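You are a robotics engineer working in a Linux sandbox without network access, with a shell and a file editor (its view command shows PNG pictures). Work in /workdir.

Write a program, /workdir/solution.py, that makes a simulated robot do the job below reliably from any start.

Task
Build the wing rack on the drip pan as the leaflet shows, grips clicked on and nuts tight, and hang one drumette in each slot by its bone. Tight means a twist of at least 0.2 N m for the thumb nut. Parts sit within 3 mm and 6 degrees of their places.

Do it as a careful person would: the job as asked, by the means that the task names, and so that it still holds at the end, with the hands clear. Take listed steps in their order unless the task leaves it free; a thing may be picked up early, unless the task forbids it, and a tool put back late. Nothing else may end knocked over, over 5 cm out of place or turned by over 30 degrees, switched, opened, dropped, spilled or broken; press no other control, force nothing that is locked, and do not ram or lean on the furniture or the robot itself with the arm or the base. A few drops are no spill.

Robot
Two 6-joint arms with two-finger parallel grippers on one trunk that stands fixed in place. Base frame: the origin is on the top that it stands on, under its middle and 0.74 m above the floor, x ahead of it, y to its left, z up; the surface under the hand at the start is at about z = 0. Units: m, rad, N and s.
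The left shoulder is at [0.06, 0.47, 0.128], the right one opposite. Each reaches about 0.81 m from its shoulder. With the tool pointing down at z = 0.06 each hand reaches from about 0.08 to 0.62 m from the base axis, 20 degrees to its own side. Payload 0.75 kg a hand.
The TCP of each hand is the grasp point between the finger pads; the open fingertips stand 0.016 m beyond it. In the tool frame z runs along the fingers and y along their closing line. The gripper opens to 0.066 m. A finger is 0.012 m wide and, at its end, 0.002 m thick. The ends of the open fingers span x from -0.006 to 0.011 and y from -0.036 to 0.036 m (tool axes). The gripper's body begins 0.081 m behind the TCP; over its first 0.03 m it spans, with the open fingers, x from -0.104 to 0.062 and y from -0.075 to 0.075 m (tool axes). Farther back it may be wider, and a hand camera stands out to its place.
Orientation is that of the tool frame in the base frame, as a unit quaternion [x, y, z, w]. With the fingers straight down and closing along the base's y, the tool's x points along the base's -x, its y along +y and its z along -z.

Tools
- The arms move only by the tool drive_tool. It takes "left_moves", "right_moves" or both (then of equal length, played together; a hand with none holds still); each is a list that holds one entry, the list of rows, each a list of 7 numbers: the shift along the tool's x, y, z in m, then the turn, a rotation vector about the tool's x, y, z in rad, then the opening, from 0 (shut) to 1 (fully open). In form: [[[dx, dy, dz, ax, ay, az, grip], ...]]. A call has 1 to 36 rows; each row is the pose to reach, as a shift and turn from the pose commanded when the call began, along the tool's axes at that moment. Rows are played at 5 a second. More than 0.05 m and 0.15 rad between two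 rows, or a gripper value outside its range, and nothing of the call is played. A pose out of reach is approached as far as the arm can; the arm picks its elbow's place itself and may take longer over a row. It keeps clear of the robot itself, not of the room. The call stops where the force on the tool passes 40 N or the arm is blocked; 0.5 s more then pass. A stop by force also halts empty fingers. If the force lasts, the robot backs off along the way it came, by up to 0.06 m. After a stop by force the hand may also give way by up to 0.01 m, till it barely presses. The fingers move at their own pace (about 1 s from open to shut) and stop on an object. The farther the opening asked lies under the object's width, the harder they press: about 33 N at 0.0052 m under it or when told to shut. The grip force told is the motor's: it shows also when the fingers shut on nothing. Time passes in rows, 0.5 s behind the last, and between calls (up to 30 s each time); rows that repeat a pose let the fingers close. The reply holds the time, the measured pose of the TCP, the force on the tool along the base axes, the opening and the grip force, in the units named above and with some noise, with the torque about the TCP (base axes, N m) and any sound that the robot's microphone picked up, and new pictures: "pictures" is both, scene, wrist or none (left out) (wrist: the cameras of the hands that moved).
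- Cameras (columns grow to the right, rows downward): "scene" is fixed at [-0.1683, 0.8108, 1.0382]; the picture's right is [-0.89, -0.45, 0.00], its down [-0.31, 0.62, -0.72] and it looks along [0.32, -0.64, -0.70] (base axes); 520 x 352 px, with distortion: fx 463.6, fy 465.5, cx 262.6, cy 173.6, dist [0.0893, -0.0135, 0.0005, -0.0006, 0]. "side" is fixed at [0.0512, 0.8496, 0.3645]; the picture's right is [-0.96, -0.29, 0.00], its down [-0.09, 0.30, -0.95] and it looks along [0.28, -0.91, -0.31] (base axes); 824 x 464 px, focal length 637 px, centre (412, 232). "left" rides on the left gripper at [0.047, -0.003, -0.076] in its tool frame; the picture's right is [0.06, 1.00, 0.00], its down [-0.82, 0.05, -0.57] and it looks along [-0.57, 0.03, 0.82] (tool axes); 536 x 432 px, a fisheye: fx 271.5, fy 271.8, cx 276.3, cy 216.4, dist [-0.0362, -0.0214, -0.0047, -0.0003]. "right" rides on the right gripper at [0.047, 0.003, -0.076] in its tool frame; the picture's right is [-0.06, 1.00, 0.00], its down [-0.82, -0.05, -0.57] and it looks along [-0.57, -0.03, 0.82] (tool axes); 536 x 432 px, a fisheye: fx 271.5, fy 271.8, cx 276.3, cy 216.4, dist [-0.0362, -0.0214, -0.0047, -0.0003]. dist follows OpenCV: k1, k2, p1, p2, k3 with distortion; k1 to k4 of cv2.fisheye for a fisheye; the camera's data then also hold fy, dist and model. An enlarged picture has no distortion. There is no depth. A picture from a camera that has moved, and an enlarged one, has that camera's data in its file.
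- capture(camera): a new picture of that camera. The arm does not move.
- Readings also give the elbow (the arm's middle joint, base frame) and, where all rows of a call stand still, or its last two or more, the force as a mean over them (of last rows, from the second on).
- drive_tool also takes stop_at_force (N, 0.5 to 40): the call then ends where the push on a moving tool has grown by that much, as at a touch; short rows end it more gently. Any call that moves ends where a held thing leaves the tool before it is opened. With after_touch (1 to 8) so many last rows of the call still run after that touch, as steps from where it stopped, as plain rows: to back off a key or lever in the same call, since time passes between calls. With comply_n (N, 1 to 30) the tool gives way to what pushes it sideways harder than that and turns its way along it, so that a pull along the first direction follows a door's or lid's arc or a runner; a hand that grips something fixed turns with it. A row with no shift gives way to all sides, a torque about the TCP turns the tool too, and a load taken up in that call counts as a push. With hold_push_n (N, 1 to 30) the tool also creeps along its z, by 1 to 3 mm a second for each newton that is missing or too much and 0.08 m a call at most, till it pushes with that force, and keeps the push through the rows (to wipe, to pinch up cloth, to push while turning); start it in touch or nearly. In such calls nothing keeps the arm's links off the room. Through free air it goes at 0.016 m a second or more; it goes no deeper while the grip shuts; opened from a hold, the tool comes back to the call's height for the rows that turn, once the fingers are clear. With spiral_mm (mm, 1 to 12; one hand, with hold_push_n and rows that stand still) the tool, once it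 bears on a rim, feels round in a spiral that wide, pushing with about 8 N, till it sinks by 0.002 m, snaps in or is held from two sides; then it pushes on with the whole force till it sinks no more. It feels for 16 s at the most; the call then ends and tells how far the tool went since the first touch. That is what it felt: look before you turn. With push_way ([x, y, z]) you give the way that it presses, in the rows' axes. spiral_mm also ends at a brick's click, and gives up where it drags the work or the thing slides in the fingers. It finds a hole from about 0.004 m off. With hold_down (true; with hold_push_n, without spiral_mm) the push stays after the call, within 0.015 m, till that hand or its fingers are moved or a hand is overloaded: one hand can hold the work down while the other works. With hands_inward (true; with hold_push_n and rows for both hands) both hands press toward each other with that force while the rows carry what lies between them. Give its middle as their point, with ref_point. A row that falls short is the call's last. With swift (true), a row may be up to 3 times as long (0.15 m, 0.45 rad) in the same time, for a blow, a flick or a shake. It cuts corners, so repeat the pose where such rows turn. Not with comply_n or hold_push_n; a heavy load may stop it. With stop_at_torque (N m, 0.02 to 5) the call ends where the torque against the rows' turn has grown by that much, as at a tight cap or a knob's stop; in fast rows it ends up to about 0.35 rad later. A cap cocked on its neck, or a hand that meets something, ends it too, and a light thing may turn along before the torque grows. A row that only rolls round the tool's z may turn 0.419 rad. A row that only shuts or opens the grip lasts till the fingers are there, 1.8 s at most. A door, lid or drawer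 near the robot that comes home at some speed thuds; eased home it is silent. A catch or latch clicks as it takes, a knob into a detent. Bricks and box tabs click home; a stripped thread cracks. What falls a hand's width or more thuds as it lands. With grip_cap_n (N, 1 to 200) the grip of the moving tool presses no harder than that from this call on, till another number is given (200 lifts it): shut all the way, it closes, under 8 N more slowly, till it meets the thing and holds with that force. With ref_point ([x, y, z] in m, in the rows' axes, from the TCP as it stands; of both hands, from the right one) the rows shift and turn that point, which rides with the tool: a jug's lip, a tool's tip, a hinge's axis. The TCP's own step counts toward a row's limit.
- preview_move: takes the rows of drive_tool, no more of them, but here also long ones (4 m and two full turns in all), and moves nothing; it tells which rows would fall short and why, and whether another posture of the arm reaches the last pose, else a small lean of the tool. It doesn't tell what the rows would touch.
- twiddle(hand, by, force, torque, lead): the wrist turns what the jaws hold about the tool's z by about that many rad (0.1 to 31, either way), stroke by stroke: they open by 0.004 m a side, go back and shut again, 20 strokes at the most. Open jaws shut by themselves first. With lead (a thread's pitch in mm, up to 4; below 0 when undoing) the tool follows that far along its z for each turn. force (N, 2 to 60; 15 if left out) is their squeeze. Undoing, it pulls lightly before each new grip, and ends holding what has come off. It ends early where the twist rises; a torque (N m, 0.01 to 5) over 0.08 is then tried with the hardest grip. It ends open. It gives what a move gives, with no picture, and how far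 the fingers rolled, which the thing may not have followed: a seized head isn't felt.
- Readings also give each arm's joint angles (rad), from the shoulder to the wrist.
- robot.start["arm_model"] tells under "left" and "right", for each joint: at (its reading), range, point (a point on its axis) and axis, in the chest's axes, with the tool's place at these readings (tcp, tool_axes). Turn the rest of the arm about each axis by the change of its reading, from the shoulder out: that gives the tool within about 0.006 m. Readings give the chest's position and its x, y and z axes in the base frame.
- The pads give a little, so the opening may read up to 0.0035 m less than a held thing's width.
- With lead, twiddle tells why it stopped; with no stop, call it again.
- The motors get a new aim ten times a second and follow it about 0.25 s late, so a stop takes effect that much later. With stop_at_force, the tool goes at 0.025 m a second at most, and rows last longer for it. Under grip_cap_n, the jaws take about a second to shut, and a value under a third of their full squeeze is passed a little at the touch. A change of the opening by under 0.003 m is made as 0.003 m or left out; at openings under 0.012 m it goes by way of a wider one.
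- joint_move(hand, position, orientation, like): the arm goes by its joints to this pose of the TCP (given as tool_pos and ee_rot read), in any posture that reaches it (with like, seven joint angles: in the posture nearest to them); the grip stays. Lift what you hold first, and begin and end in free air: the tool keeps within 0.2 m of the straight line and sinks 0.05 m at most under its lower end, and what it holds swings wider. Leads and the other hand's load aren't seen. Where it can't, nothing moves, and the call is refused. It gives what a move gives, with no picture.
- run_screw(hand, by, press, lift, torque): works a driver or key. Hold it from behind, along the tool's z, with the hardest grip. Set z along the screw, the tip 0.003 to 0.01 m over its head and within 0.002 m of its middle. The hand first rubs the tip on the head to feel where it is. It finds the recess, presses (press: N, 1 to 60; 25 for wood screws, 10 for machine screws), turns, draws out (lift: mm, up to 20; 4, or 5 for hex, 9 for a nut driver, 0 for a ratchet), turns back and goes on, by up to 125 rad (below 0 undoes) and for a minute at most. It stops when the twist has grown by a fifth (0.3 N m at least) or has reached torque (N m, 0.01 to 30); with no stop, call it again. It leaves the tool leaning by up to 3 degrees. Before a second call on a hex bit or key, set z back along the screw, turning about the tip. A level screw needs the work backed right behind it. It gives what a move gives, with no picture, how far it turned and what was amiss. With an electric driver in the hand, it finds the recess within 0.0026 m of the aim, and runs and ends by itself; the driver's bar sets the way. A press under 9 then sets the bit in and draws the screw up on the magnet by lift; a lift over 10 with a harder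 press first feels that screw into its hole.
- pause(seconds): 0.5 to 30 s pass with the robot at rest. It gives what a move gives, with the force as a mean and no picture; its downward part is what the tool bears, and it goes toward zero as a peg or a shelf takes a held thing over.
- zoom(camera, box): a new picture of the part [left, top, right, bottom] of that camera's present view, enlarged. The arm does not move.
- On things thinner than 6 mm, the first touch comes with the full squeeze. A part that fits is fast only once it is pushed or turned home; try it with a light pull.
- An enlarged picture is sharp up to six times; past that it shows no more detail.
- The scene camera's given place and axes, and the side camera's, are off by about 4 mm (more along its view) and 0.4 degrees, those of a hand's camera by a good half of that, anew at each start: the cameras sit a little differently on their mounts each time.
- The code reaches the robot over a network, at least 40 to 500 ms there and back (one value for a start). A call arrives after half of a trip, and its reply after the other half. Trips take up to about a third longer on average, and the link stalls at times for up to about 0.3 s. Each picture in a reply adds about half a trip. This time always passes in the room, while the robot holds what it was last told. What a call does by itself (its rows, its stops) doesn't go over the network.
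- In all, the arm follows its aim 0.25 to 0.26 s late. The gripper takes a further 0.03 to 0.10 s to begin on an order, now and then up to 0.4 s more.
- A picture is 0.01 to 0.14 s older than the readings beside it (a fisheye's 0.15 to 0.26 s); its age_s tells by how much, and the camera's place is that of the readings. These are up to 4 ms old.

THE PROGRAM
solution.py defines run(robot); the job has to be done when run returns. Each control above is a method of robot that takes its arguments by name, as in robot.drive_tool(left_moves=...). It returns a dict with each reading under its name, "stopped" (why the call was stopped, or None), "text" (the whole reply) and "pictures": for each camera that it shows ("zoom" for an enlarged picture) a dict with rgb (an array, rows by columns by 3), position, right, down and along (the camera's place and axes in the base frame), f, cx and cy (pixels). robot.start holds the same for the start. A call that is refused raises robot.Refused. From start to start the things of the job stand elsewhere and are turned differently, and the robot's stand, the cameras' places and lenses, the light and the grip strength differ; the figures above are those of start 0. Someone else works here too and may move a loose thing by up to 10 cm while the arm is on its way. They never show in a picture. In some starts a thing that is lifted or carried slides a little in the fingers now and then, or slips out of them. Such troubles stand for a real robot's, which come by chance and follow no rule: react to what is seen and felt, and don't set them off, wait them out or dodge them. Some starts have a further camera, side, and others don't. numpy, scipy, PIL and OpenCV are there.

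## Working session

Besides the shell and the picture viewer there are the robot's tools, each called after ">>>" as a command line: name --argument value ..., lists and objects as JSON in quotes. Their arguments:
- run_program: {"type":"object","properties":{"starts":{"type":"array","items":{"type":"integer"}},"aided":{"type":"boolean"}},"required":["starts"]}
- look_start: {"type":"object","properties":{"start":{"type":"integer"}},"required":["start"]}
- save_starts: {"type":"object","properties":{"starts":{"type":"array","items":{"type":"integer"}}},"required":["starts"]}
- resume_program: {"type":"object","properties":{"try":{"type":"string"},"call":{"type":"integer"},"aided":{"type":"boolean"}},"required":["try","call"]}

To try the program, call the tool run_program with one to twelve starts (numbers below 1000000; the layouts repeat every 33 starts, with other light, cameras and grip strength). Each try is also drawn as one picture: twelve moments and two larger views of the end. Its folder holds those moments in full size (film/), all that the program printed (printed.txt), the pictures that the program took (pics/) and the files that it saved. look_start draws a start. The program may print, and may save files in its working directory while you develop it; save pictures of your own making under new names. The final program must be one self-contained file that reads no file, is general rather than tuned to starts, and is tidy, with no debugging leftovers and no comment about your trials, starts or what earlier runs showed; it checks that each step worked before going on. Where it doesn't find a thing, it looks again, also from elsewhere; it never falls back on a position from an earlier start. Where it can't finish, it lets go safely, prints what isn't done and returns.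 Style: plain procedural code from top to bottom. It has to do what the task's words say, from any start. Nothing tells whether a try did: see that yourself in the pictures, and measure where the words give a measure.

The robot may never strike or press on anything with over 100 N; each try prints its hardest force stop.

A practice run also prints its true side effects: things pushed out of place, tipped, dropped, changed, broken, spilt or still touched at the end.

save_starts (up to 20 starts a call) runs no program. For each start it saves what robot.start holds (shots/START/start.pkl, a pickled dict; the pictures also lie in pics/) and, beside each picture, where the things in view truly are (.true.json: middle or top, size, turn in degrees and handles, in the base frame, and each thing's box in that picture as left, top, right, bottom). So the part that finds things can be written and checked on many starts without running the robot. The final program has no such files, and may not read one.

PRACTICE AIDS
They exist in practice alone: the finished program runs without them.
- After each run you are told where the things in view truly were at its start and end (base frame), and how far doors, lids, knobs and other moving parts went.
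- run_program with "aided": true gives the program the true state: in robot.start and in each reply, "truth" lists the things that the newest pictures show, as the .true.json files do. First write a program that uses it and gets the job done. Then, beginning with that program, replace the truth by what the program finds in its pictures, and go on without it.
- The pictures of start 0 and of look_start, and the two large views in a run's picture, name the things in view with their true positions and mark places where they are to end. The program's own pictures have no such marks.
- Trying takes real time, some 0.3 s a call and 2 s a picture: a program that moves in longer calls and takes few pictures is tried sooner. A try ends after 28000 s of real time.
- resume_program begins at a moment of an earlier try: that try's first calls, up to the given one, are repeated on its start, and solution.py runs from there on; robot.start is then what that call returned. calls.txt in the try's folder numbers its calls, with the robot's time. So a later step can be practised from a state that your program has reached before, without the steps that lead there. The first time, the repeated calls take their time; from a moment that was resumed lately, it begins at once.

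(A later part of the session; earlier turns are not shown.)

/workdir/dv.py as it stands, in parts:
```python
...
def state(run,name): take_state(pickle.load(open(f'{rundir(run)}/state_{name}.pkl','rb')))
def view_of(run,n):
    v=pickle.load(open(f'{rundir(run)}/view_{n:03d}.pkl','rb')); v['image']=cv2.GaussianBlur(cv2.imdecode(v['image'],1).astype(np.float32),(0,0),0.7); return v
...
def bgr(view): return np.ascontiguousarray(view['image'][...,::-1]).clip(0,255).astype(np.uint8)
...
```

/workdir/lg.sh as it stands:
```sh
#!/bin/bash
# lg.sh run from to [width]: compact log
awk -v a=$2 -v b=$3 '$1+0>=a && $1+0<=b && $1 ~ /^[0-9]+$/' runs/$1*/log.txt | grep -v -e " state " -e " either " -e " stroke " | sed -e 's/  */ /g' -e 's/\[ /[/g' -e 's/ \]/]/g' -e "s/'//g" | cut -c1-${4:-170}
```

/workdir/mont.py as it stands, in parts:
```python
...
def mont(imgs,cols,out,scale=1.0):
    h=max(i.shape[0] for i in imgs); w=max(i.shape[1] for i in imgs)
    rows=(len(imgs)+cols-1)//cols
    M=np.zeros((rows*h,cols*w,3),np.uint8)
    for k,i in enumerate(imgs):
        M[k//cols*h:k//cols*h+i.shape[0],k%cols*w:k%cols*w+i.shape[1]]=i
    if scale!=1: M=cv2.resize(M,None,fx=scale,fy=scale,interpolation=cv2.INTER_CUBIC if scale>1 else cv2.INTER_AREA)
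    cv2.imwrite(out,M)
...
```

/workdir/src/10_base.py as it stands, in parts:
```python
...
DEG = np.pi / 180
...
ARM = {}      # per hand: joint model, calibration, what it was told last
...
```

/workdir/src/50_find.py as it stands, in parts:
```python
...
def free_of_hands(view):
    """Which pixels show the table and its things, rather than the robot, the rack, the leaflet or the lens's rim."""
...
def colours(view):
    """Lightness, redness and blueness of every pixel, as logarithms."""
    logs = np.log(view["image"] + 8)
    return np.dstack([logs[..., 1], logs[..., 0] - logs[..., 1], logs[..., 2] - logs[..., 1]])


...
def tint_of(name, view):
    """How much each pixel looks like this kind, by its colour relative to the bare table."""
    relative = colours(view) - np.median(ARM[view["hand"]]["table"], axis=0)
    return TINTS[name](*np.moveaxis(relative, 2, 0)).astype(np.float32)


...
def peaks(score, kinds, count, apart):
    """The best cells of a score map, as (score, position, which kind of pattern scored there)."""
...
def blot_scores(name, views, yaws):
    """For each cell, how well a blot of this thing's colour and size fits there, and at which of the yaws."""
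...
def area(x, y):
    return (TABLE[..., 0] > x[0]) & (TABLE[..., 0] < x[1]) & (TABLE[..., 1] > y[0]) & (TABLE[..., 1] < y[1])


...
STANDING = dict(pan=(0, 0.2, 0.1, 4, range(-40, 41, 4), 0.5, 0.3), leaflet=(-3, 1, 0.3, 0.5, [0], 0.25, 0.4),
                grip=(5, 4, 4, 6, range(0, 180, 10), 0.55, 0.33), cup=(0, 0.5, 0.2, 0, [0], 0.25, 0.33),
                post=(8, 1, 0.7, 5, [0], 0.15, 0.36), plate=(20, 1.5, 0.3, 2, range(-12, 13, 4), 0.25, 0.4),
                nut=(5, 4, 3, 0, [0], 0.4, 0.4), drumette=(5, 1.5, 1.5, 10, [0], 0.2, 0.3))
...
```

>>> run_program --starts '[171,173,174,175,176,177,178,179,180,184]'

```text
start 171: the program ran to its end; ended at 1499 s after 908 calls; force stops 0; side effects: none; picture: runs/038_start171/film.png
truly, at the start (base frame, m): drip pan middle [0.324, 0.069, 0.019], turned -92.0 degrees; steam cup middle [0.094, -0.205, 0.014], turned 147.0 degrees; rack post middle [0.413, -0.135, 0.07], turned -90.0 degrees; rack post middle [0.501, -0.135, 0.07], turned -90.0 degrees; slotted rack plate middle [0.36, 0.279, 0.03], turned -90.0 degrees; glazed drumette middle [0.245, 0.467, 0.047], turned 97.0 degrees; glazed drumette middle [0.252, 0.405, 0.047], turned 164.0 degrees; glazed drumette middle [0.31, 0.474, 0.047], turned -129.0 degrees; glazed drumette middle [0.318, 0.412, 0.047], turned -62.0 degrees; glazed drumette middle [0.376, 0.482, 0.047], turned 5.0 degrees; glazed drumette middle [0.383, 0.421, 0.047], turned 72.0 degrees; glazed drumette middle [0.282, -0.257, 0.047], turned 119.0 degrees; glazed drumette middle [0.279, -0.319, 0.047], turned -174.0 degrees; glazed drumette middle [0.348, -0.26, 0.047], turned -107.0 degrees; glazed drumette middle [0.346, -0.322, 0.047], turned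 -40.0 degrees; glazed drumette middle [0.415, -0.262, 0.047], turned 27.0 degrees
truly, at the end (base frame, m): drip pan middle [0.246, 0.05, 0.019], turned -94.0 degrees; steam cup middle [0.246, 0.049, 0.018], turned 144.0 degrees; rack post middle [0.111, 0.059, 0.066], turned -5.0 degrees; rack post middle [0.382, 0.041, 0.066], turned -6.0 degrees; slotted rack plate middle [0.246, 0.05, 0.121], turned -94.0 degrees; glazed drumette middle [0.27, 0.078, 0.088], turned -4.0 degrees; glazed drumette middle [0.353, 0.072, 0.088], turned 141.0 degrees; glazed drumette middle [0.228, 0.081, 0.088], turned 177.0 degrees; glazed drumette middle [0.144, 0.086, 0.088], turned 180.0 degrees; glazed drumette middle [0.186, 0.083, 0.088], turned -92.0 degrees; glazed drumette middle [0.311, 0.074, 0.088], turned -5.0 degrees; glazed drumette middle [0.139, 0.029, 0.088], turned -176.0 degrees; glazed drumette middle [0.264, 0.02, 0.088], turned -126.0 degrees; glazed drumette middle [0.349, 0.013, 0.088], turned -93.0 degrees; glazed drumette middle [0.223, 0.023, 0.088], turned -2.0 degrees; glazed drumette middle [0.307, 0.018, 0.088], turned 56.0 degrees
The rack is built and all twelve drumettes hang.

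start 173: the program ran to its end; ended at 1497 s after 833 calls; force stops 0; side effects: none; picture: runs/038_start173/film.png
truly, at the start (base frame, m): drip pan middle [0.373, -0.04, 0.019], turned -90.0 degrees; steam cup middle [0.135, -0.046, 0.014], turned -18.0 degrees; rack post middle [0.39, -0.246, 0.07], turned -89.0 degrees; rack post middle [0.478, -0.245, 0.07], turned -89.0 degrees; slotted rack plate middle [0.375, 0.151, 0.03], turned -90.0 degrees; glazed drumette middle [0.363, 0.339, 0.047], turned 117.0 degrees; glazed drumette middle [0.39, 0.283, 0.047], turned -176.0 degrees; glazed drumette middle [0.422, 0.368, 0.047], turned -109.0 degrees; glazed drumette middle [0.451, 0.313, 0.047], turned -42.0 degrees; glazed drumette middle [0.482, 0.398, 0.047], turned 25.0 degrees; glazed drumette middle [0.509, 0.343, 0.047], turned 92.0 degrees; glazed drumette middle [0.299, -0.381, 0.047], turned 97.0 degrees; glazed drumette middle [0.273, -0.438, 0.047], turned 164.0 degrees; glazed drumette middle [0.359, -0.409, 0.047], turned -129.0 degrees; glazed drumette middle [0.335, -0.465, 0.047], turned -62.0 degrees; glazed drumette middle [0.42, -0.435, 0.047], turned 5.0 degrees
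truly, at the end (base frame, m): drip pan middle [0.254, -0.048, 0.019], turned -90.0 degrees; steam cup middle [0.254, -0.049, 0.018], turned -48.0 degrees; rack post middle [0.119, -0.049, 0.066], turned -2.0 degrees; rack post middle [0.39, -0.048, 0.066], turned -2.0 degrees; slotted rack plate middle [0.254, -0.048, 0.121], turned -89.0 degrees; glazed drumette middle [0.317, -0.018, 0.088], turned 90.0 degrees; glazed drumette middle [0.359, -0.018, 0.088], turned 178.0 degrees; glazed drumette middle [0.274, -0.019, 0.088], turned -178.0 degrees; glazed drumette middle [0.149, -0.021, 0.088], turned -120.0 degrees; glazed drumette middle [0.192, -0.019, 0.088], turned -62.0 degrees; glazed drumette middle [0.233, -0.019, 0.088], turned 33.0 degrees; glazed drumette middle [0.358, -0.075, 0.088], turned 123.0 degrees; glazed drumette middle [0.316, -0.077, 0.088], turned -146.0 degrees; glazed drumette middle [0.275, -0.077, 0.088], turned -57.0 degrees; glazed drumette middle [0.149, -0.078, 0.088], turned 27.0 degrees; glazed drumette middle [0.232, -0.076, 0.088], turned 88.0 degrees
The rack is built and all twelve drumettes hang.

start 174: the program ran to its end; ended at 674 s after 344 calls; force stops 0; side effects: none; picture: runs/038_start174/film.png
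truly, at the start (base frame, m): drip pan middle [0.264, 0.07, 0.019], turned -89.0 degrees; steam cup middle [0.042, -0.122, 0.014], turned 37.0 degrees; rack post middle [0.313, -0.135, 0.07], turned -90.0 degrees; rack post middle [0.401, -0.135, 0.07], turned -90.0 degrees; slotted rack plate middle [0.271, 0.281, 0.03], turned -89.0 degrees; glazed drumette middle [0.241, 0.505, 0.047], turned 72.0 degrees; glazed drumette middle [0.221, 0.445, 0.047], turned 139.0 degrees; glazed drumette middle [0.303, 0.484, 0.047], turned -154.0 degrees; glazed drumette middle [0.285, 0.424, 0.047], turned -87.0 degrees; glazed drumette middle [0.367, 0.464, 0.047], turned -20.0 degrees; glazed drumette middle [0.348, 0.405, 0.047], turned 47.0 degrees; glazed drumette middle [0.147, -0.258, 0.047], turned 112.0 degrees; glazed drumette middle [0.138, -0.32, 0.047], turned 179.0 degrees; glazed drumette middle [0.213, -0.269, 0.047], turned -114.0 degrees; glazed drumette middle [0.204, -0.33, 0.047], turned -47.0 degrees; glazed drumette middle [0.279, -0.278, 0.047], turned 20.0 degrees
truly, at the end (base frame, m): drip pan middle [0.264, 0.07, 0.019], turned -89.0 degrees; steam cup middle [0.042, -0.122, 0.014], turned 37.0 degrees; rack post middle [0.313, -0.135, 0.07], turned -90.0 degrees; rack post middle [0.401, -0.135, 0.07], turned -90.0 degrees; slotted rack plate middle [0.271, 0.281, 0.03], turned -89.0 degrees; glazed drumette middle [0.241, 0.505, 0.047], turned 72.0 degrees; glazed drumette middle [0.221, 0.445, 0.047], turned 139.0 degrees; glazed drumette middle [0.303, 0.484, 0.047], turned -154.0 degrees; glazed drumette middle [0.285, 0.424, 0.047], turned -87.0 degrees; glazed drumette middle [0.367, 0.464, 0.047], turned -20.0 degrees; glazed drumette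 middle [0.348, 0.405, 0.047], turned 47.0 degrees; glazed drumette middle [0.147, -0.258, 0.047], turned 112.0 degrees; glazed drumette middle [0.138, -0.32, 0.047], turned 179.0 degrees; glazed drumette middle [0.213, -0.269, 0.047], turned -114.0 degrees; glazed drumette middle [0.204, -0.33, 0.047], turned -47.0 degrees; glazed drumette middle [0.279, -0.278, 0.047], turned 20.0 degrees
Trouble: the pan is not to be seen
Trouble: the pan is not to be seen
Trouble: the pan is not to be seen
Trouble: the pan is not to be seen
Trouble: the pan is not to be seen
Trouble: the pan is not to be seen
Trouble: the pan is not to be seen
Trouble: the pan is not to be seen
Trouble: the pan is not to be seen
Trouble: the pan is not to be seen
Not done: finding the parts, grip 1, grip 2, steam cup, drawing the pan into reach, post 1, post 2, plate, nut 1, nut 2, left drumette 1, left drumette 2, left drumette 3, left drumette 4, left drumette 5, left drumette 6, right drumette 1, right drumette 2, right drumette 3, right drumette 4, right drumette 5, right drumette 6, last look at left drumette 1, last look at left drumette 2, last look at left drumette 3, last look at left drumette 4, last look at left drumette 5, last look at left drumette 6, last look at right drumette 1, last look at right drumette 2, last look at right drumette 3, last look at right drumette 4, last look at right drumette 5, last look at right drumette 6

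start 175: the program ran to its end; ended at 1458 s after 894 calls; force stops 0; side effects: none; picture: runs/038_start175/film.png
truly, at the start (base frame, m): drip pan middle [0.373, 0.06, 0.019], turned -90.0 degrees; steam cup middle [0.132, 0.086, 0.014], turned -167.0 degrees; rack post middle [0.342, -0.131, 0.07], turned -91.0 degrees; rack post middle [0.43, -0.133, 0.07], turned -91.0 degrees; slotted rack plate middle [0.348, 0.257, 0.03], turned -88.0 degrees; glazed drumette middle [0.223, 0.441, 0.047], turned 101.0 degrees; glazed drumette middle [0.234, 0.379, 0.047], turned 168.0 degrees; glazed drumette middle [0.287, 0.452, 0.047], turned -125.0 degrees; glazed drumette middle [0.299, 0.391, 0.047], turned -58.0 degrees; glazed drumette middle [0.353, 0.464, 0.047], turned 9.0 degrees; glazed drumette middle [0.364, 0.404, 0.047], turned 76.0 degrees; glazed drumette middle [0.289, -0.26, 0.047], turned 106.0 degrees; glazed drumette middle [0.272, -0.32, 0.047], turned 173.0 degrees; glazed drumette middle [0.352, -0.278, 0.047], turned -120.0 degrees; glazed drumette middle [0.337, -0.338, 0.047], turned -53.0 degrees; glazed drumette middle [0.417, -0.295, 0.047], turned 14.0 degrees
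truly, at the end (base frame, m): drip pan middle [0.25, 0.049, 0.019], turned -91.0 degrees; steam cup middle [0.25, 0.049, 0.018], turned -139.0 degrees; rack post middle [0.113, 0.05, 0.066], turned -92.0 degrees; rack post middle [0.385, 0.047, 0.066], turned -93.0 degrees; slotted rack plate middle [0.25, 0.049, 0.121], turned -90.0 degrees; glazed drumette middle [0.272, 0.078, 0.088], turned 20.0 degrees; glazed drumette middle [0.354, 0.079, 0.088], turned 146.0 degrees; glazed drumette middle [0.229, 0.079, 0.088], turned 120.0 degrees; glazed drumette middle [0.314, 0.079, 0.088], turned -119.0 degrees; glazed drumette middle [0.188, 0.079, 0.088], turned -90.0 degrees; glazed drumette middle [0.146, 0.079, 0.088], turned -1.0 degrees; glazed drumette middle [0.143, 0.02, 0.088], turned 166.0 degrees; glazed drumette middle [0.269, 0.018, 0.088], turned -139.0 degrees; glazed drumette middle [0.354, 0.019, 0.088], turned -120.0 degrees; glazed drumette middle [0.23, 0.02, 0.088], turned -28.0 degrees; glazed drumette middle [0.312, 0.018, 0.088], turned 33.0 degrees
Trouble: a nut is not where it was
The rack is built and all twelve drumettes hang.

start 176: the program ran to its end; ended at 1022 s after 611 calls; force stops 0; side effects: none; picture: runs/038_start176/film.png
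truly, at the start (base frame, m): drip pan middle [0.353, -0.038, 0.019], turned -89.0 degrees; steam cup middle [0.207, -0.237, 0.02], turned -29.0 degrees; rack post middle [0.407, -0.231, 0.07], turned -92.0 degrees; rack post middle [0.495, -0.234, 0.07], turned -92.0 degrees; slotted rack plate middle [0.358, 0.156, 0.03], turned -90.0 degrees; glazed drumette middle [0.225, 0.345, 0.047], turned 88.0 degrees; glazed drumette middle [0.222, 0.282, 0.047], turned 155.0 degrees; glazed drumette middle [0.291, 0.341, 0.047], turned -138.0 degrees; glazed drumette middle [0.289, 0.279, 0.047], turned -71.0 degrees; glazed drumette middle [0.358, 0.339, 0.047], turned -4.0 degrees; glazed drumette middle [0.355, 0.277, 0.047], turned 63.0 degrees; glazed drumette middle [0.255, -0.409, 0.047], turned 133.0 degrees; glazed drumette middle [0.267, -0.471, 0.047], turned -160.0 degrees; glazed drumette middle [0.32, -0.397, 0.047], turned -93.0 degrees; glazed drumette middle [0.333, -0.457, 0.047], turned -26.0 degrees; glazed drumette middle [0.385, -0.382, 0.047], turned 41.0 degrees
truly, at the end (base frame, m): drip pan middle [0.255, -0.044, 0.019], turned -88.0 degrees; steam cup middle [0.254, -0.044, 0.018], turned -23.0 degrees; rack post middle [0.122, -0.121, 0.032], turned 3.0 degrees; rack post middle [0.39, -0.038, 0.066], turned 93.0 degrees; slotted rack plate middle [0.359, 0.152, 0.03], turned -86.0 degrees; glazed drumette middle [0.225, 0.345, 0.047], turned 88.0 degrees; glazed drumette middle [0.222, 0.282, 0.047], turned 155.0 degrees; glazed drumette middle [0.291, 0.341, 0.047], turned -138.0 degrees; glazed drumette middle [0.289, 0.279, 0.047], turned -71.0 degrees; glazed drumette middle [0.358, 0.339, 0.047], turned -4.0 degrees; glazed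 drumette middle [0.355, 0.277, 0.047], turned 63.0 degrees; glazed drumette middle [0.255, -0.409, 0.047], turned 133.0 degrees; glazed drumette middle [0.267, -0.471, 0.047], turned -160.0 degrees; glazed drumette middle [0.32, -0.397, 0.047], turned -93.0 degrees; glazed drumette middle [0.333, -0.457, 0.047], turned -26.0 degrees; glazed drumette middle [0.385, -0.382, 0.047], turned 41.0 degrees
Trouble: a post is not where it was
Trouble: the right hand did not get to where it was sent
Trouble: a post is not where it was
Trouble: the right hand did not get to where it was sent
Trouble: the right hand did not get to where it was sent
Trouble: the right hand did not get to where it was sent
Trouble: the plate does not show between the fingers
Trouble: the plate does not show between the fingers
Trouble: the plate does not show between the fingers
Trouble: the plate does not show between the fingers
Trouble: the plate does not show between the fingers
Trouble: the left hand was stopped: stopped in row 5 (left hand): the held thing left the tool; the commanded pose is now the measured one
Trouble: the plate does not show between the fingers
Trouble: the plate does not show between the fingers
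Trouble: the plate does not show between the fingers
Trouble: the plate does not show between the fingers
Not done: plate, nut 1, nut 2, left drumette 1, left drumette 2, left drumette 3, left drumette 4, left drumette 5, left drumette 6, right drumette 1, right drumette 2, right drumette 3, right drumette 4, right drumette 5, right drumette 6, last look at left drumette 1, last look at left drumette 2, last look at left drumette 3, last look at left drumette 4, last look at left drumette 5, last look at left drumette 6, last look at right drumette 1, last look at right drumette 2, last look at right drumette 3, last look at right drumette 4, last look at right drumette 5, last look at right drumette 6

start 177: the program ran to its end; ended at 1641 s after 790 calls; force stops 0; side effects: none; picture: runs/038_start177/film.png
truly, at the start (base frame, m): drip pan middle [0.367, 0.066, 0.019], turned -88.0 degrees; steam cup middle [0.158, -0.021, 0.014], turned -77.0 degrees; rack post middle [0.413, -0.135, 0.07], turned -90.0 degrees; rack post middle [0.501, -0.135, 0.07], turned -90.0 degrees; slotted rack plate middle [0.29, 0.253, 0.03], turned -89.0 degrees; glazed drumette middle [0.254, 0.511, 0.047], turned 64.0 degrees; glazed drumette middle [0.226, 0.456, 0.047], turned 131.0 degrees; glazed drumette middle [0.312, 0.481, 0.047], turned -162.0 degrees; glazed drumette middle [0.285, 0.425, 0.047], turned -95.0 degrees; glazed drumette middle [0.372, 0.452, 0.047], turned -28.0 degrees; glazed drumette middle [0.345, 0.397, 0.047], turned 39.0 degrees; glazed drumette middle [0.27, -0.277, 0.047], turned 95.0 degrees; glazed drumette middle [0.242, -0.333, 0.047], turned 162.0 degrees; glazed drumette middle [0.329, -0.306, 0.047], turned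 -131.0 degrees; glazed drumette middle [0.303, -0.362, 0.047], turned -64.0 degrees; glazed drumette middle [0.389, -0.334, 0.047], turned 3.0 degrees
truly, at the end (base frame, m): drip pan middle [0.226, 0.057, 0.019], turned -91.0 degrees; steam cup middle [0.227, 0.057, 0.018], turned -48.0 degrees; rack post middle [0.091, 0.059, 0.066], turned -2.0 degrees; rack post middle [0.361, 0.056, 0.066], turned -1.0 degrees; slotted rack plate middle [0.226, 0.058, 0.121], turned -91.0 degrees; glazed drumette middle [0.163, 0.089, 0.088], turned -3.0 degrees; glazed drumette middle [0.247, 0.087, 0.088], turned 62.0 degrees; glazed drumette middle [0.204, 0.089, 0.088], turned 144.0 degrees; glazed drumette middle [0.331, 0.085, 0.088], turned -136.0 degrees; glazed drumette middle [0.288, 0.086, 0.088], turned -114.0 degrees; glazed drumette middle [0.254, 0.244, 0.023], turned 69.0 degrees; glazed drumette middle [0.27, -0.277, 0.047], turned 95.0 degrees; glazed drumette middle [0.242, -0.333, 0.047], turned 162.0 degrees; glazed drumette middle [0.329, -0.306, 0.047], turned -131.0 degrees; glazed drumette middle [0.303, -0.362, 0.047], turned -64.0 degrees; glazed drumette middle [0.389, -0.334, 0.047], turned 3.0 degrees
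Trouble: the left hand was stopped: stopped in row 17 (left hand): the held thing left the tool; the commanded pose is now the measured one
Trouble: a drumette is not where it was
Trouble: no drumette can be taken hold of
Trouble: no drumette can be taken hold of
Trouble: no drumette can be taken hold of
Trouble: no drumette can be taken hold of
Trouble: no drumette can be taken hold of
Trouble: no drumette can be taken hold of
Trouble: no drumette can be taken hold of
Trouble: no drumette can be taken hold of
Trouble: no drumette can be taken hold of
Not done: left drumette 6, right drumette 1, right drumette 2, right drumette 3, right drumette 4, right drumette 5, right drumette 6, last look at left drumette 1, last look at left drumette 2, last look at left drumette 3, last look at left drumette 4, last look at left drumette 5, last look at left drumette 6, last look at right drumette 1, last look at right drumette 2, last look at right drumette 3, last look at right drumette 4, last look at right drumette 5, last look at right drumette 6

start 178: the program ran to its end; ended at 1585 s after 878 calls; force stops 0; side effects: none; picture: runs/038_start178/film.png
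truly, at the start (base frame, m): drip pan middle [0.371, 0.063, 0.019], turned -91.0 degrees; steam cup middle [0.116, 0.025, 0.014], turned -157.0 degrees; rack post middle [0.407, -0.122, 0.07], turned -88.0 degrees; rack post middle [0.495, -0.119, 0.07], turned -88.0 degrees; slotted rack plate middle [0.379, 0.262, 0.03], turned -90.0 degrees; glazed drumette middle [0.307, 0.477, 0.047], turned 81.0 degrees; glazed drumette middle [0.297, 0.416, 0.047], turned 148.0 degrees; glazed drumette middle [0.372, 0.467, 0.047], turned -145.0 degrees; glazed drumette middle [0.363, 0.405, 0.047], turned -78.0 degrees; glazed drumette middle [0.438, 0.457, 0.047], turned -11.0 degrees; glazed drumette middle [0.429, 0.396, 0.047], turned 56.0 degrees; glazed drumette middle [0.225, -0.303, 0.047], turned 136.0 degrees; glazed drumette middle [0.241, -0.364, 0.047], turned -157.0 degrees; glazed drumette middle [0.29, -0.287, 0.047], turned -90.0 degrees; glazed drumette middle [0.306, -0.347, 0.047], turned -23.0 degrees; glazed drumette middle [0.354, -0.27, 0.047], turned 44.0 degrees
truly, at the end (base frame, m): drip pan middle [0.25, 0.048, 0.019], turned -94.0 degrees; steam cup middle [0.25, 0.049, 0.018], turned 169.0 degrees; rack post middle [0.114, 0.057, 0.066], turned -95.0 degrees; rack post middle [0.386, 0.04, 0.066], turned -5.0 degrees; slotted rack plate middle [0.25, 0.049, 0.121], turned -93.0 degrees; glazed drumette middle [0.275, 0.077, 0.088], turned 40.0 degrees; glazed drumette middle [0.317, 0.074, 0.088], turned 32.0 degrees; glazed drumette middle [0.232, 0.079, 0.088], turned 146.0 degrees; glazed drumette middle [0.147, 0.084, 0.088], turned -153.0 degrees; glazed drumette middle [0.19, 0.08, 0.088], turned -92.0 degrees; glazed drumette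 middle [0.358, 0.072, 0.088], turned -34.0 degrees; glazed drumette middle [0.143, 0.027, 0.088], turned 159.0 degrees; glazed drumette middle [0.186, 0.024, 0.088], turned -151.0 degrees; glazed drumette middle [0.354, 0.014, 0.088], turned -61.0 degrees; glazed drumette middle [0.228, 0.022, 0.088], turned 30.0 degrees; glazed drumette middle [0.312, 0.017, 0.088], turned 87.0 degrees
The rack is built and all twelve drumettes hang.

start 179: the program ran to its end; ended at 1562 s after 964 calls; force stops 0; side effects: none; picture: runs/038_start179/film.png
truly, at the start (base frame, m): drip pan middle [0.352, 0.051, 0.019], turned -90.0 degrees; steam cup middle [0.126, 0.082, 0.014], turned 89.0 degrees; rack post middle [0.395, -0.13, 0.07], turned -90.0 degrees; rack post middle [0.483, -0.13, 0.07], turned -90.0 degrees; slotted rack plate middle [0.373, 0.256, 0.03], turned -88.0 degrees; glazed drumette middle [0.355, 0.462, 0.047], turned 80.0 degrees; glazed drumette middle [0.344, 0.401, 0.047], turned 147.0 degrees; glazed drumette middle [0.42, 0.45, 0.047], turned -146.0 degrees; glazed drumette middle [0.409, 0.388, 0.047], turned -79.0 degrees; glazed drumette middle [0.486, 0.438, 0.047], turned -12.0 degrees; glazed drumette middle [0.475, 0.378, 0.047], turned 55.0 degrees; glazed drumette middle [0.289, -0.29, 0.047], turned 111.0 degrees; glazed drumette middle [0.278, -0.352, 0.047], turned 178.0 degrees; glazed drumette middle [0.354, -0.303, 0.047], turned -115.0 degrees; glazed drumette middle [0.344, -0.364, 0.047], turned -48.0 degrees; glazed drumette middle [0.419, -0.313, 0.047], turned 19.0 degrees
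truly, at the end (base frame, m): drip pan middle [0.252, 0.049, 0.019], turned -92.0 degrees; steam cup middle [0.253, 0.05, 0.018], turned 126.0 degrees; rack post middle [0.117, 0.054, 0.066], turned -93.0 degrees; rack post middle [0.388, 0.045, 0.066], turned -3.0 degrees; slotted rack plate middle [0.252, 0.05, 0.121], turned -92.0 degrees; glazed drumette middle [0.274, 0.08, 0.088], turned 26.0 degrees; glazed drumette middle [0.316, 0.079, 0.088], turned 36.0 degrees; glazed drumette middle [0.232, 0.081, 0.088], turned 116.0 degrees; glazed drumette middle [0.189, 0.083, 0.088], turned -133.0 degrees; glazed drumette middle [0.148, 0.083, 0.088], turned -87.0 degrees; glazed drumette middle [0.359, 0.077, 0.088], turned -31.0 degrees; glazed drumette middle [0.312, 0.019, 0.088], turned 134.0 degrees; glazed drumette middle [0.228, 0.021, 0.088], turned -150.0 degrees; glazed drumette middle [0.355, 0.018, 0.088], turned -94.0 degrees; glazed drumette middle [0.187, 0.021, 0.088], turned -1.0 degrees; glazed drumette middle [0.271, 0.02, 0.088], turned 57.0 degrees
Trouble: a grip is not where it was
The rack is built and all twelve drumettes hang.

start 180: the program ran to its end; ended at 1604 s after 864 calls; force stops 0; side effects: none; picture: runs/038_start180/film.png
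truly, at the start (base frame, m): drip pan middle [0.328, 0.068, 0.019], turned -89.0 degrees; steam cup middle [0.401, -0.442, 0.014], turned 23.0 degrees; rack post middle [0.419, -0.132, 0.07], turned -89.0 degrees; rack post middle [0.507, -0.131, 0.07], turned -89.0 degrees; slotted rack plate middle [0.339, 0.264, 0.03], turned -90.0 degrees; glazed drumette middle [0.245, 0.461, 0.047], turned 110.0 degrees; glazed drumette middle [0.266, 0.403, 0.047], turned 177.0 degrees; glazed drumette middle [0.307, 0.483, 0.047], turned -116.0 degrees; glazed drumette middle [0.329, 0.425, 0.047], turned -49.0 degrees; glazed drumette middle [0.37, 0.506, 0.047], turned 18.0 degrees; glazed drumette middle [0.39, 0.448, 0.047], turned 85.0 degrees; glazed drumette middle [0.272, -0.259, 0.047], turned 121.0 degrees; glazed drumette middle [0.271, -0.321, 0.047], turned -172.0 degrees; glazed drumette middle [0.338, -0.26, 0.047], turned -105.0 degrees; glazed drumette middle [0.338, -0.321, 0.047], turned -38.0 degrees; glazed drumette middle [0.404, -0.259, 0.047], turned 29.0 degrees
truly, at the end (base frame, m): drip pan middle [0.236, 0.059, 0.019], turned -92.0 degrees; steam cup middle [0.237, 0.059, 0.018], turned 112.0 degrees; rack post middle [0.101, 0.063, 0.066], turned -3.0 degrees; rack post middle [0.372, 0.054, 0.066], turned -3.0 degrees; slotted rack plate middle [0.236, 0.059, 0.121], turned 88.0 degrees; glazed drumette middle [0.258, 0.087, 0.088], turned 16.0 degrees; glazed drumette middle [0.131, 0.092, 0.088], turned 115.0 degrees; glazed drumette middle [0.216, 0.089, 0.088], turned 146.0 degrees; glazed drumette middle [0.34, 0.084, 0.088], turned -121.0 degrees; glazed drumette middle [0.173, 0.089, 0.088], turned -63.0 degrees; glazed drumette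 middle [0.299, 0.085, 0.088], turned -34.0 degrees; glazed drumette middle [0.256, 0.03, 0.088], turned 160.0 degrees; glazed drumette middle [0.131, 0.033, 0.088], turned -91.0 degrees; glazed drumette middle [0.341, 0.026, 0.088], turned -91.0 degrees; glazed drumette middle [0.215, 0.032, 0.088], turned 32.0 degrees; glazed drumette middle [0.298, 0.029, 0.088], turned 58.0 degrees
Trouble: the left hand was stopped: stopped in row 5 (left hand): the held thing left the tool; the commanded pose is now the measured one
The rack is built and all twelve drumettes hang.

start 184: the program ran to its end; ended at 1477 s after 932 calls; force stops 0; side effects: none; picture: runs/038_start184/film.png
truly, at the start (base frame, m): drip pan middle [0.323, 0.01, 0.019], turned -90.0 degrees; steam cup middle [0.106, 0.019, 0.014], turned 139.0 degrees; rack post middle [0.352, -0.179, 0.07], turned -85.0 degrees; rack post middle [0.44, -0.171, 0.07], turned -85.0 degrees; slotted rack plate middle [0.288, 0.219, 0.03], turned -90.0 degrees; glazed drumette middle [0.333, 0.401, 0.047], turned 108.0 degrees; glazed drumette middle [0.351, 0.341, 0.047], turned 175.0 degrees; glazed drumette middle [0.395, 0.42, 0.047], turned -118.0 degrees; glazed drumette middle [0.415, 0.361, 0.047], turned -51.0 degrees; glazed drumette middle [0.459, 0.441, 0.047], turned 16.0 degrees; glazed drumette middle [0.478, 0.383, 0.047], turned 83.0 degrees; glazed drumette middle [0.285, -0.379, 0.047], turned 143.0 degrees; glazed drumette middle [0.308, -0.437, 0.047], turned -150.0 degrees; glazed drumette middle [0.347, -0.355, 0.047], turned -83.0 degrees; glazed drumette middle [0.37, -0.412, 0.047], turned -16.0 degrees; glazed drumette middle [0.408, -0.33, 0.047],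 turned 51.0 degrees
truly, at the end (base frame, m): drip pan middle [0.239, 0.048, 0.019], turned -92.0 degrees; steam cup middle [0.239, 0.049, 0.018], turned 164.0 degrees; rack post middle [0.375, 0.043, 0.066], turned -4.0 degrees; rack post middle [0.104, 0.054, 0.066], turned -3.0 degrees; slotted rack plate middle [0.24, 0.049, 0.121], turned -92.0 degrees; glazed drumette middle [0.219, 0.08, 0.088], turned -1.0 degrees; glazed drumette middle [0.344, 0.074, 0.088], turned 146.0 degrees; glazed drumette middle [0.26, 0.078, 0.088], turned 143.0 degrees; glazed drumette middle [0.303, 0.075, 0.088], turned -114.0 degrees; glazed drumette middle [0.177, 0.08, 0.088], turned -92.0 degrees; glazed drumette middle [0.136, 0.084, 0.088], turned 0.0 degrees; glazed drumette middle [0.133, 0.022, 0.088], turned -148.0 degrees; glazed drumette middle [0.176, 0.02, 0.088], turned -65.0 degrees; glazed drumette middle [0.303, 0.017, 0.088], turned -35.0 degrees; glazed drumette middle [0.217, 0.018, 0.088], turned 71.0 degrees; glazed drumette middle [0.344, 0.014, 0.088], turned 85.0 degrees
Trouble: a cup is not where it was
The rack is built and all twelve drumettes hang.
```

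```bash
cd /workdir && python sm.py 038 2>&1 | cut -c1-700; ./lg.sh 038_start174 0 60 | head -50; ls runs/038_start174 | head -20
```

```text
171(L6) F33 grip1:t1e1S grip2:t2e1S cup:t1e1 pan:t1 post1:t1e1 post2:t1e1 plate:t1e1 nut1:t5e2 tw[26 13 26 16  7  6 11  9 27  0|35 27 24 11 24 40] nut2:t4e1 tw[27 17 18 13 26 30 29 32  4 18]  | last max [2.1 0.9 2.2] real 2411
173(L8) F33 grip1:t1e1S grip2:t2e1S cup:t1e1 pan:t1 post1:t1e1 post2:t1e1 plate:t1e2J nut1:t3e1 tw[31 38 42] nut2:t3e1 tw[26 33 34 21 12 27 35 -5 -6 14]  | last max [1.5 1.  2.6] real 2403
174(L9) F0 findingtheparts:t0 !the pan is not to be seen!the pan is not to be seen!the pan is not to be seen!the pan is not to be seen!the pan is not to be seen!the pan is not to be seen!the pan is not to be seen!the pan is not to be seen!the pan is not to be seen!the pan is not to be seen  real 914
175(L10) F33 grip1:t1e2S grip2:t2e2S cup:t1e1 pan:t1 post1:t1e1 post2:t1e1 plate:t1e1J nut1:t3e2 tw[31 36 41] nut2:t4e1R tw[29 32 28 15 31 36 43] !a nut is not where it was  | last max [2.2 2.3 2.1] real 2303
176(L11) F21 grip1:t1e2S grip2:t1e1S cup:t1e1 pan:t1 post1:t2e2 !a post is not where it was post2:t2e2RRRR !the right hand did not get to where it was sent!a post is not where it was!the right hand did not get to where it was sent!the right hand did not get to where it was sent!the right hand did not get to where it was sent plate:t10RRRRRRRRR !the plate does not show between the fingers!the plate does not show between the fingers!the plate does not show between the fingers!the plate does not show between the fingers!the plate does not show between the fingers!the left hand was stopped: stopped in row 5 (left hand): the held thing left the tool; the commanded pose is now the measured one!the
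177(L12) F23 grip1:t1e1S grip2:t2e1S cup:t1e1 pan:t1 post1:t1e1 post2:t1e2 plate:t1e1J nut1:t5e1 tw[9  8 21 23 26  8 21 23 13 35|35 25 11 19 21 32 29 28 19 28] nut2:t4e1 tw[28 29 29 31 32  6 15 26 31 34] leftd2:t2h1 !the left hand was stopped: stopped in row 17 (left hand): the held thing left the tool; the commanded pose is now the measured one leftd6:t0RRRRRRRRRR !a drumette is not where it was!no drumette can be taken hold of!no drumette can be taken hold of!no drumette can be taken hold of!no drumette can be taken hold of!no drumette can be taken hold of!no drumette can be taken hold of!no drumette can be taken hold of!no drumette can be taken hold of!no drumette can be taken hold of  re
178(L13) F27 grip1:t1e1S grip2:t2e1S cup:t1e1 pan:t1 post1:t1e1 post2:t1e1J plate:t1e1 nut1:t3e1 tw[29 35 33 33 29 33 38] nut2:t4e1 tw[20 31 29 30 37 41]  | last max [3.4 1.2 2.3] real 2412
179(L14) F33 grip1:t1e4S grip2:t2e1SR !a grip is not where it was cup:t1e1 pan:t1 post1:t1e1 post2:t1e1J plate:t1e1 nut1:t3e1 tw[27 30 26 19  8 13 28 33 14 12] nut2:t4e2 tw[15 12 23 30 28 37 31 17 16 30] rightd6:t2h2  | last max [1.8 2.2 1.9] real 2436
180(L15) F26 grip1:t1e2S grip2:t2e1S cup:t1e1 pan:t1 post1:t1e1 post2:t1e1 plate:t2e1 !the left hand was stopped: stopped in row 5 (left hand): the held thing left the tool; the commanded pose is now the measured one nut1:t3e1 tw[29 16 11 24 32 35 37] nut2:t4e2 tw[22 19 23 30 29 36 35]  | last max [1.5 1.6 2.4] real 2445
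184(L19) F25 grip1:t1e1S grip2:t2e2S cup:t2e2R !a cup is not where it was pan:t1 post1:t1e1 post2:t1e2J plate:t1e1 nut1:t3e1 tw[27 36 34 28 22 18  8 25 34 28] nut2:t4e1 tw[28 24 10 18 31 33 31 28 20 25]  | last max [1.5 2.7 2.5] real 2333
 0 0.0 STEP finding the parts
 36 68.1 TROUBLE the pan is not to be seen
calls.txt
film
film.png
log.txt
pics
printed.txt
replies.pkl
solution.py
state_end.pkl
view_001.pkl
view_002.pkl
view_003.pkl
view_004.pkl
view_005.pkl
view_006.pkl
view_007.pkl
view_008.pkl
view_009.pkl
view_010.pkl
view_011.pkl
```

```bash
cd /workdir && cat mont.py ld.py dv.py fv.py | head -90; ls runs/038_start174/pics | head
```

```text
import sys,cv2,numpy as np
def mont(imgs,cols,out,scale=1.0):
    h=max(i.shape[0] for i in imgs); w=max(i.shape[1] for i in imgs)
    rows=(len(imgs)+cols-1)//cols
    M=np.zeros((rows*h,cols*w,3),np.uint8)
    for k,i in enumerate(imgs):
        M[k//cols*h:k//cols*h+i.shape[0],k%cols*w:k%cols*w+i.shape[1]]=i
    if scale!=1: M=cv2.resize(M,None,fx=scale,fy=scale,interpolation=cv2.INTER_CUBIC if scale>1 else cv2.INTER_AREA)
    cv2.imwrite(out,M)
if __name__=='__main__':
    out=sys.argv[1]; cols=int(sys.argv[2]); sc=float(sys.argv[3])
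    imgs=[]
    for f in sys.argv[4:]:
        i=cv2.imread(f); cv2.putText(i,f[-28:],(3,14),0,0.45,(0,255,0),1); imgs.append(i)
    mont(imgs,cols,out,sc)
import pickle,numpy as np,cv2
from kin import *
exec(open('/workdir/cam.py').read())
np.set_printoptions(precision=4,suppress=True,linewidth=200)
from mont import mont
def pics(run):
    L=pickle.load(open(f'/workdir/runs/{run}/log.pkl','rb')); out=[]; last=L[0][3]
    for n,tag,k,r,c in L:
        if 'left_tool_pos' in r: last=r
        if n in('zoom','capture'):
            p=dict(r['pictures']['zoom' if n=='zoom' else k['camera']]); p['cam']=k['camera']; p['read']=last; p['tag']=tag; out.append(p)
    return L[0][3],out
def lab(p,s):
    i=np.ascontiguousarray(p['rgb'][...,::-1]); cv2.putText(i,str(s),(3,16),0,0.6,(0,255,0),2); return i
import pickle,glob,copy,time,sys,os,json
for f in sorted(glob.glob('/workdir/src/*.py')): exec(compile(open(f).read(),f,'exec'))
np.set_printoptions(precision=2,suppress=True,linewidth=200)
from mont import mont
DEV['offline']=True; DEV['log']=sys.stdout; make_view=_make_view
class Fake: pass
def rundir(run): return glob.glob(f'/workdir/runs/{run}*')[0] if not os.path.isdir(f'/workdir/runs/{run}') else f'/workdir/runs/{run}'
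def state(run,name): take_state(pickle.load(open(f'{rundir(run)}/state_{name}.pkl','rb')))
def view_of(run,n):
    v=pickle.load(open(f'{rundir(run)}/view_{n:03d}.pkl','rb')); v['image']=cv2.GaussianBlur(cv2.imdecode(v['image'],1).astype(np.float32),(0,0),0.7); return v
def fit_case(run,name):
    name=os.path.basename(glob.glob(f'{rundir(run)}/args_fit{name}*')[0])[8:-4]
    state(run,'fit'+name); a,b,need=pickle.load(open(f'{rundir(run)}/args_fit{name}.pkl','rb')); return [view_of(run,n) for n in a],[THINGS[k] for k in b],need
def replies(run):
    f=open(f'{rundir(run)}/replies.pkl','rb'); out=[]
    while True:
        try: out.append(pickle.load(f))
        except EOFError: return out
def bgr(view): return np.ascontiguousarray(view['image'][...,::-1]).clip(0,255).astype(np.uint8)
def draw(view,things,sc=1,text=''):
    I=cv2.resize(bgr(view),None,fx=sc,fy=sc,interpolation=cv2.INTER_CUBIC); B=blockers(view)
    for t in things:
        if t['value'] is None: continue
        for u in expected_edges(view,t,B)[1]: cv2.circle(I,tuple(int(x) for x in ((u+.5)*sc-.5)*16),14,(0,255,0),-1,cv2.LINE_AA,4)
    cv2.putText(I,str(text),(3,16),0,0.5,(255,255,0),1); return I
import sys,glob,cv2
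from mont import mont
# fv.py run cols scale name...   (montage of the fit overlays)
run=glob.glob(f'/workdir/runs/{sys.argv[1]}*')[0]
fs=[f for n in sys.argv[4:] for f in sorted(glob.glob(f'{run}/fit_{n}*.jpg'))]
def sq(I):
    s=536/max(I.shape[:2]); return cv2.resize(I,None,fx=s,fy=s) if s!=1 else I
mont([sq(cv2.imread(f)) for f in fs],int(sys.argv[2]),'/workdir/v/a.png',float(sys.argv[3])); print([f.split('/')[-1] for f in fs])
000_left.json
000_left.png
000_right.json
000_right.png
000_scene.json
000_scene.png
000_side.json
000_side.png
007_right.json
007_right.png
```

```bash
cd /workdir && cat > t80.py <<'E'
from dv import *
state('038_start174','end')
mont([bgr(view_of('038_start174',n)) for n in range(1,7)],3,'v/a.png',0.8)
E
python t80.py
```

```text
(no output)
```

View /workdir/v/a.png

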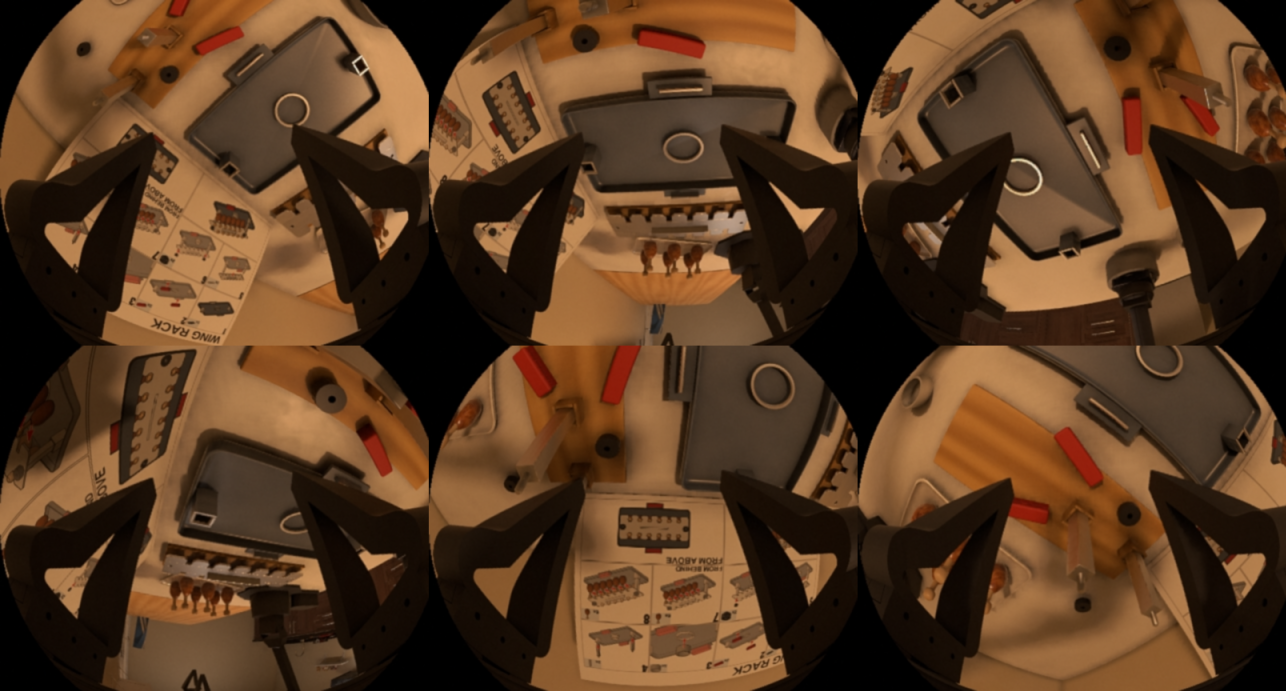

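```bash
cd /workdir && cat > t80.py <<'E'
from dv import *
run='038_start174'
state(run,'end')
print(np.median(ARM['right']['table'],axis=0), len(ARM['right']['table']))
ims=[]
for n in range(1,7):
    v=view_of(run,n)
    yaws=np.array(STANDING['pan'][4])*DEG
    s,b=blot_scores('pan',[v],yaws)
    p=peaks(np.where(area((0.1, 0.6), (-0.3, 0.3)),s,-1),b,1,0.026)[0]
    print(n,p[0],p[1],yaws[p[2]]/DEG)
    t=tint_of('pan',v); ims.append(cv2.cvtColor((t*free_of_hands(v)*200+40*free_of_hands(v)).astype(np.uint8),cv2.COLOR_GRAY2BGR))
mont(ims,3,'v/a.png',0.6)
v=view_of(run,2); c=colours(v)-np.median(ARM['right']['table'],axis=0)
for u in [(250,170),(380,170),(380,90),(320,60)]: print(u,c[u[1],u[0]],v['image'][u[1],u[0]])
E
python t80.py
```

```text
[ 4.84  0.33 -0.44] 160
1 0.42248616 [0.27 0.07 0.  ] -4.0
2 0.46694353 [0.27 0.08 0.  ] -4.0
3 0.30832416 [0.27 0.08 0.  ] -4.0
4 0.2791391 [0.28 0.09 0.  ] 0.0
5 0.32853708 [0.28 0.07 0.  ] 0.0
6 0.33370954 [0.28 0.06 0.  ] 0.0
(250, 170) [-0.59 -0.09  0.19] [80.88 62.34 46.83]
(380, 170) [-1.58  0.08 -0.13] [31.06 18.12  6.79]
(380, 90) [ 0.12 -0.02  0.  ] [187.15 135.09  84.68]
(320, 60) [-0.98  0.91 -0.1 ] [155.58  39.46  19.79]
```

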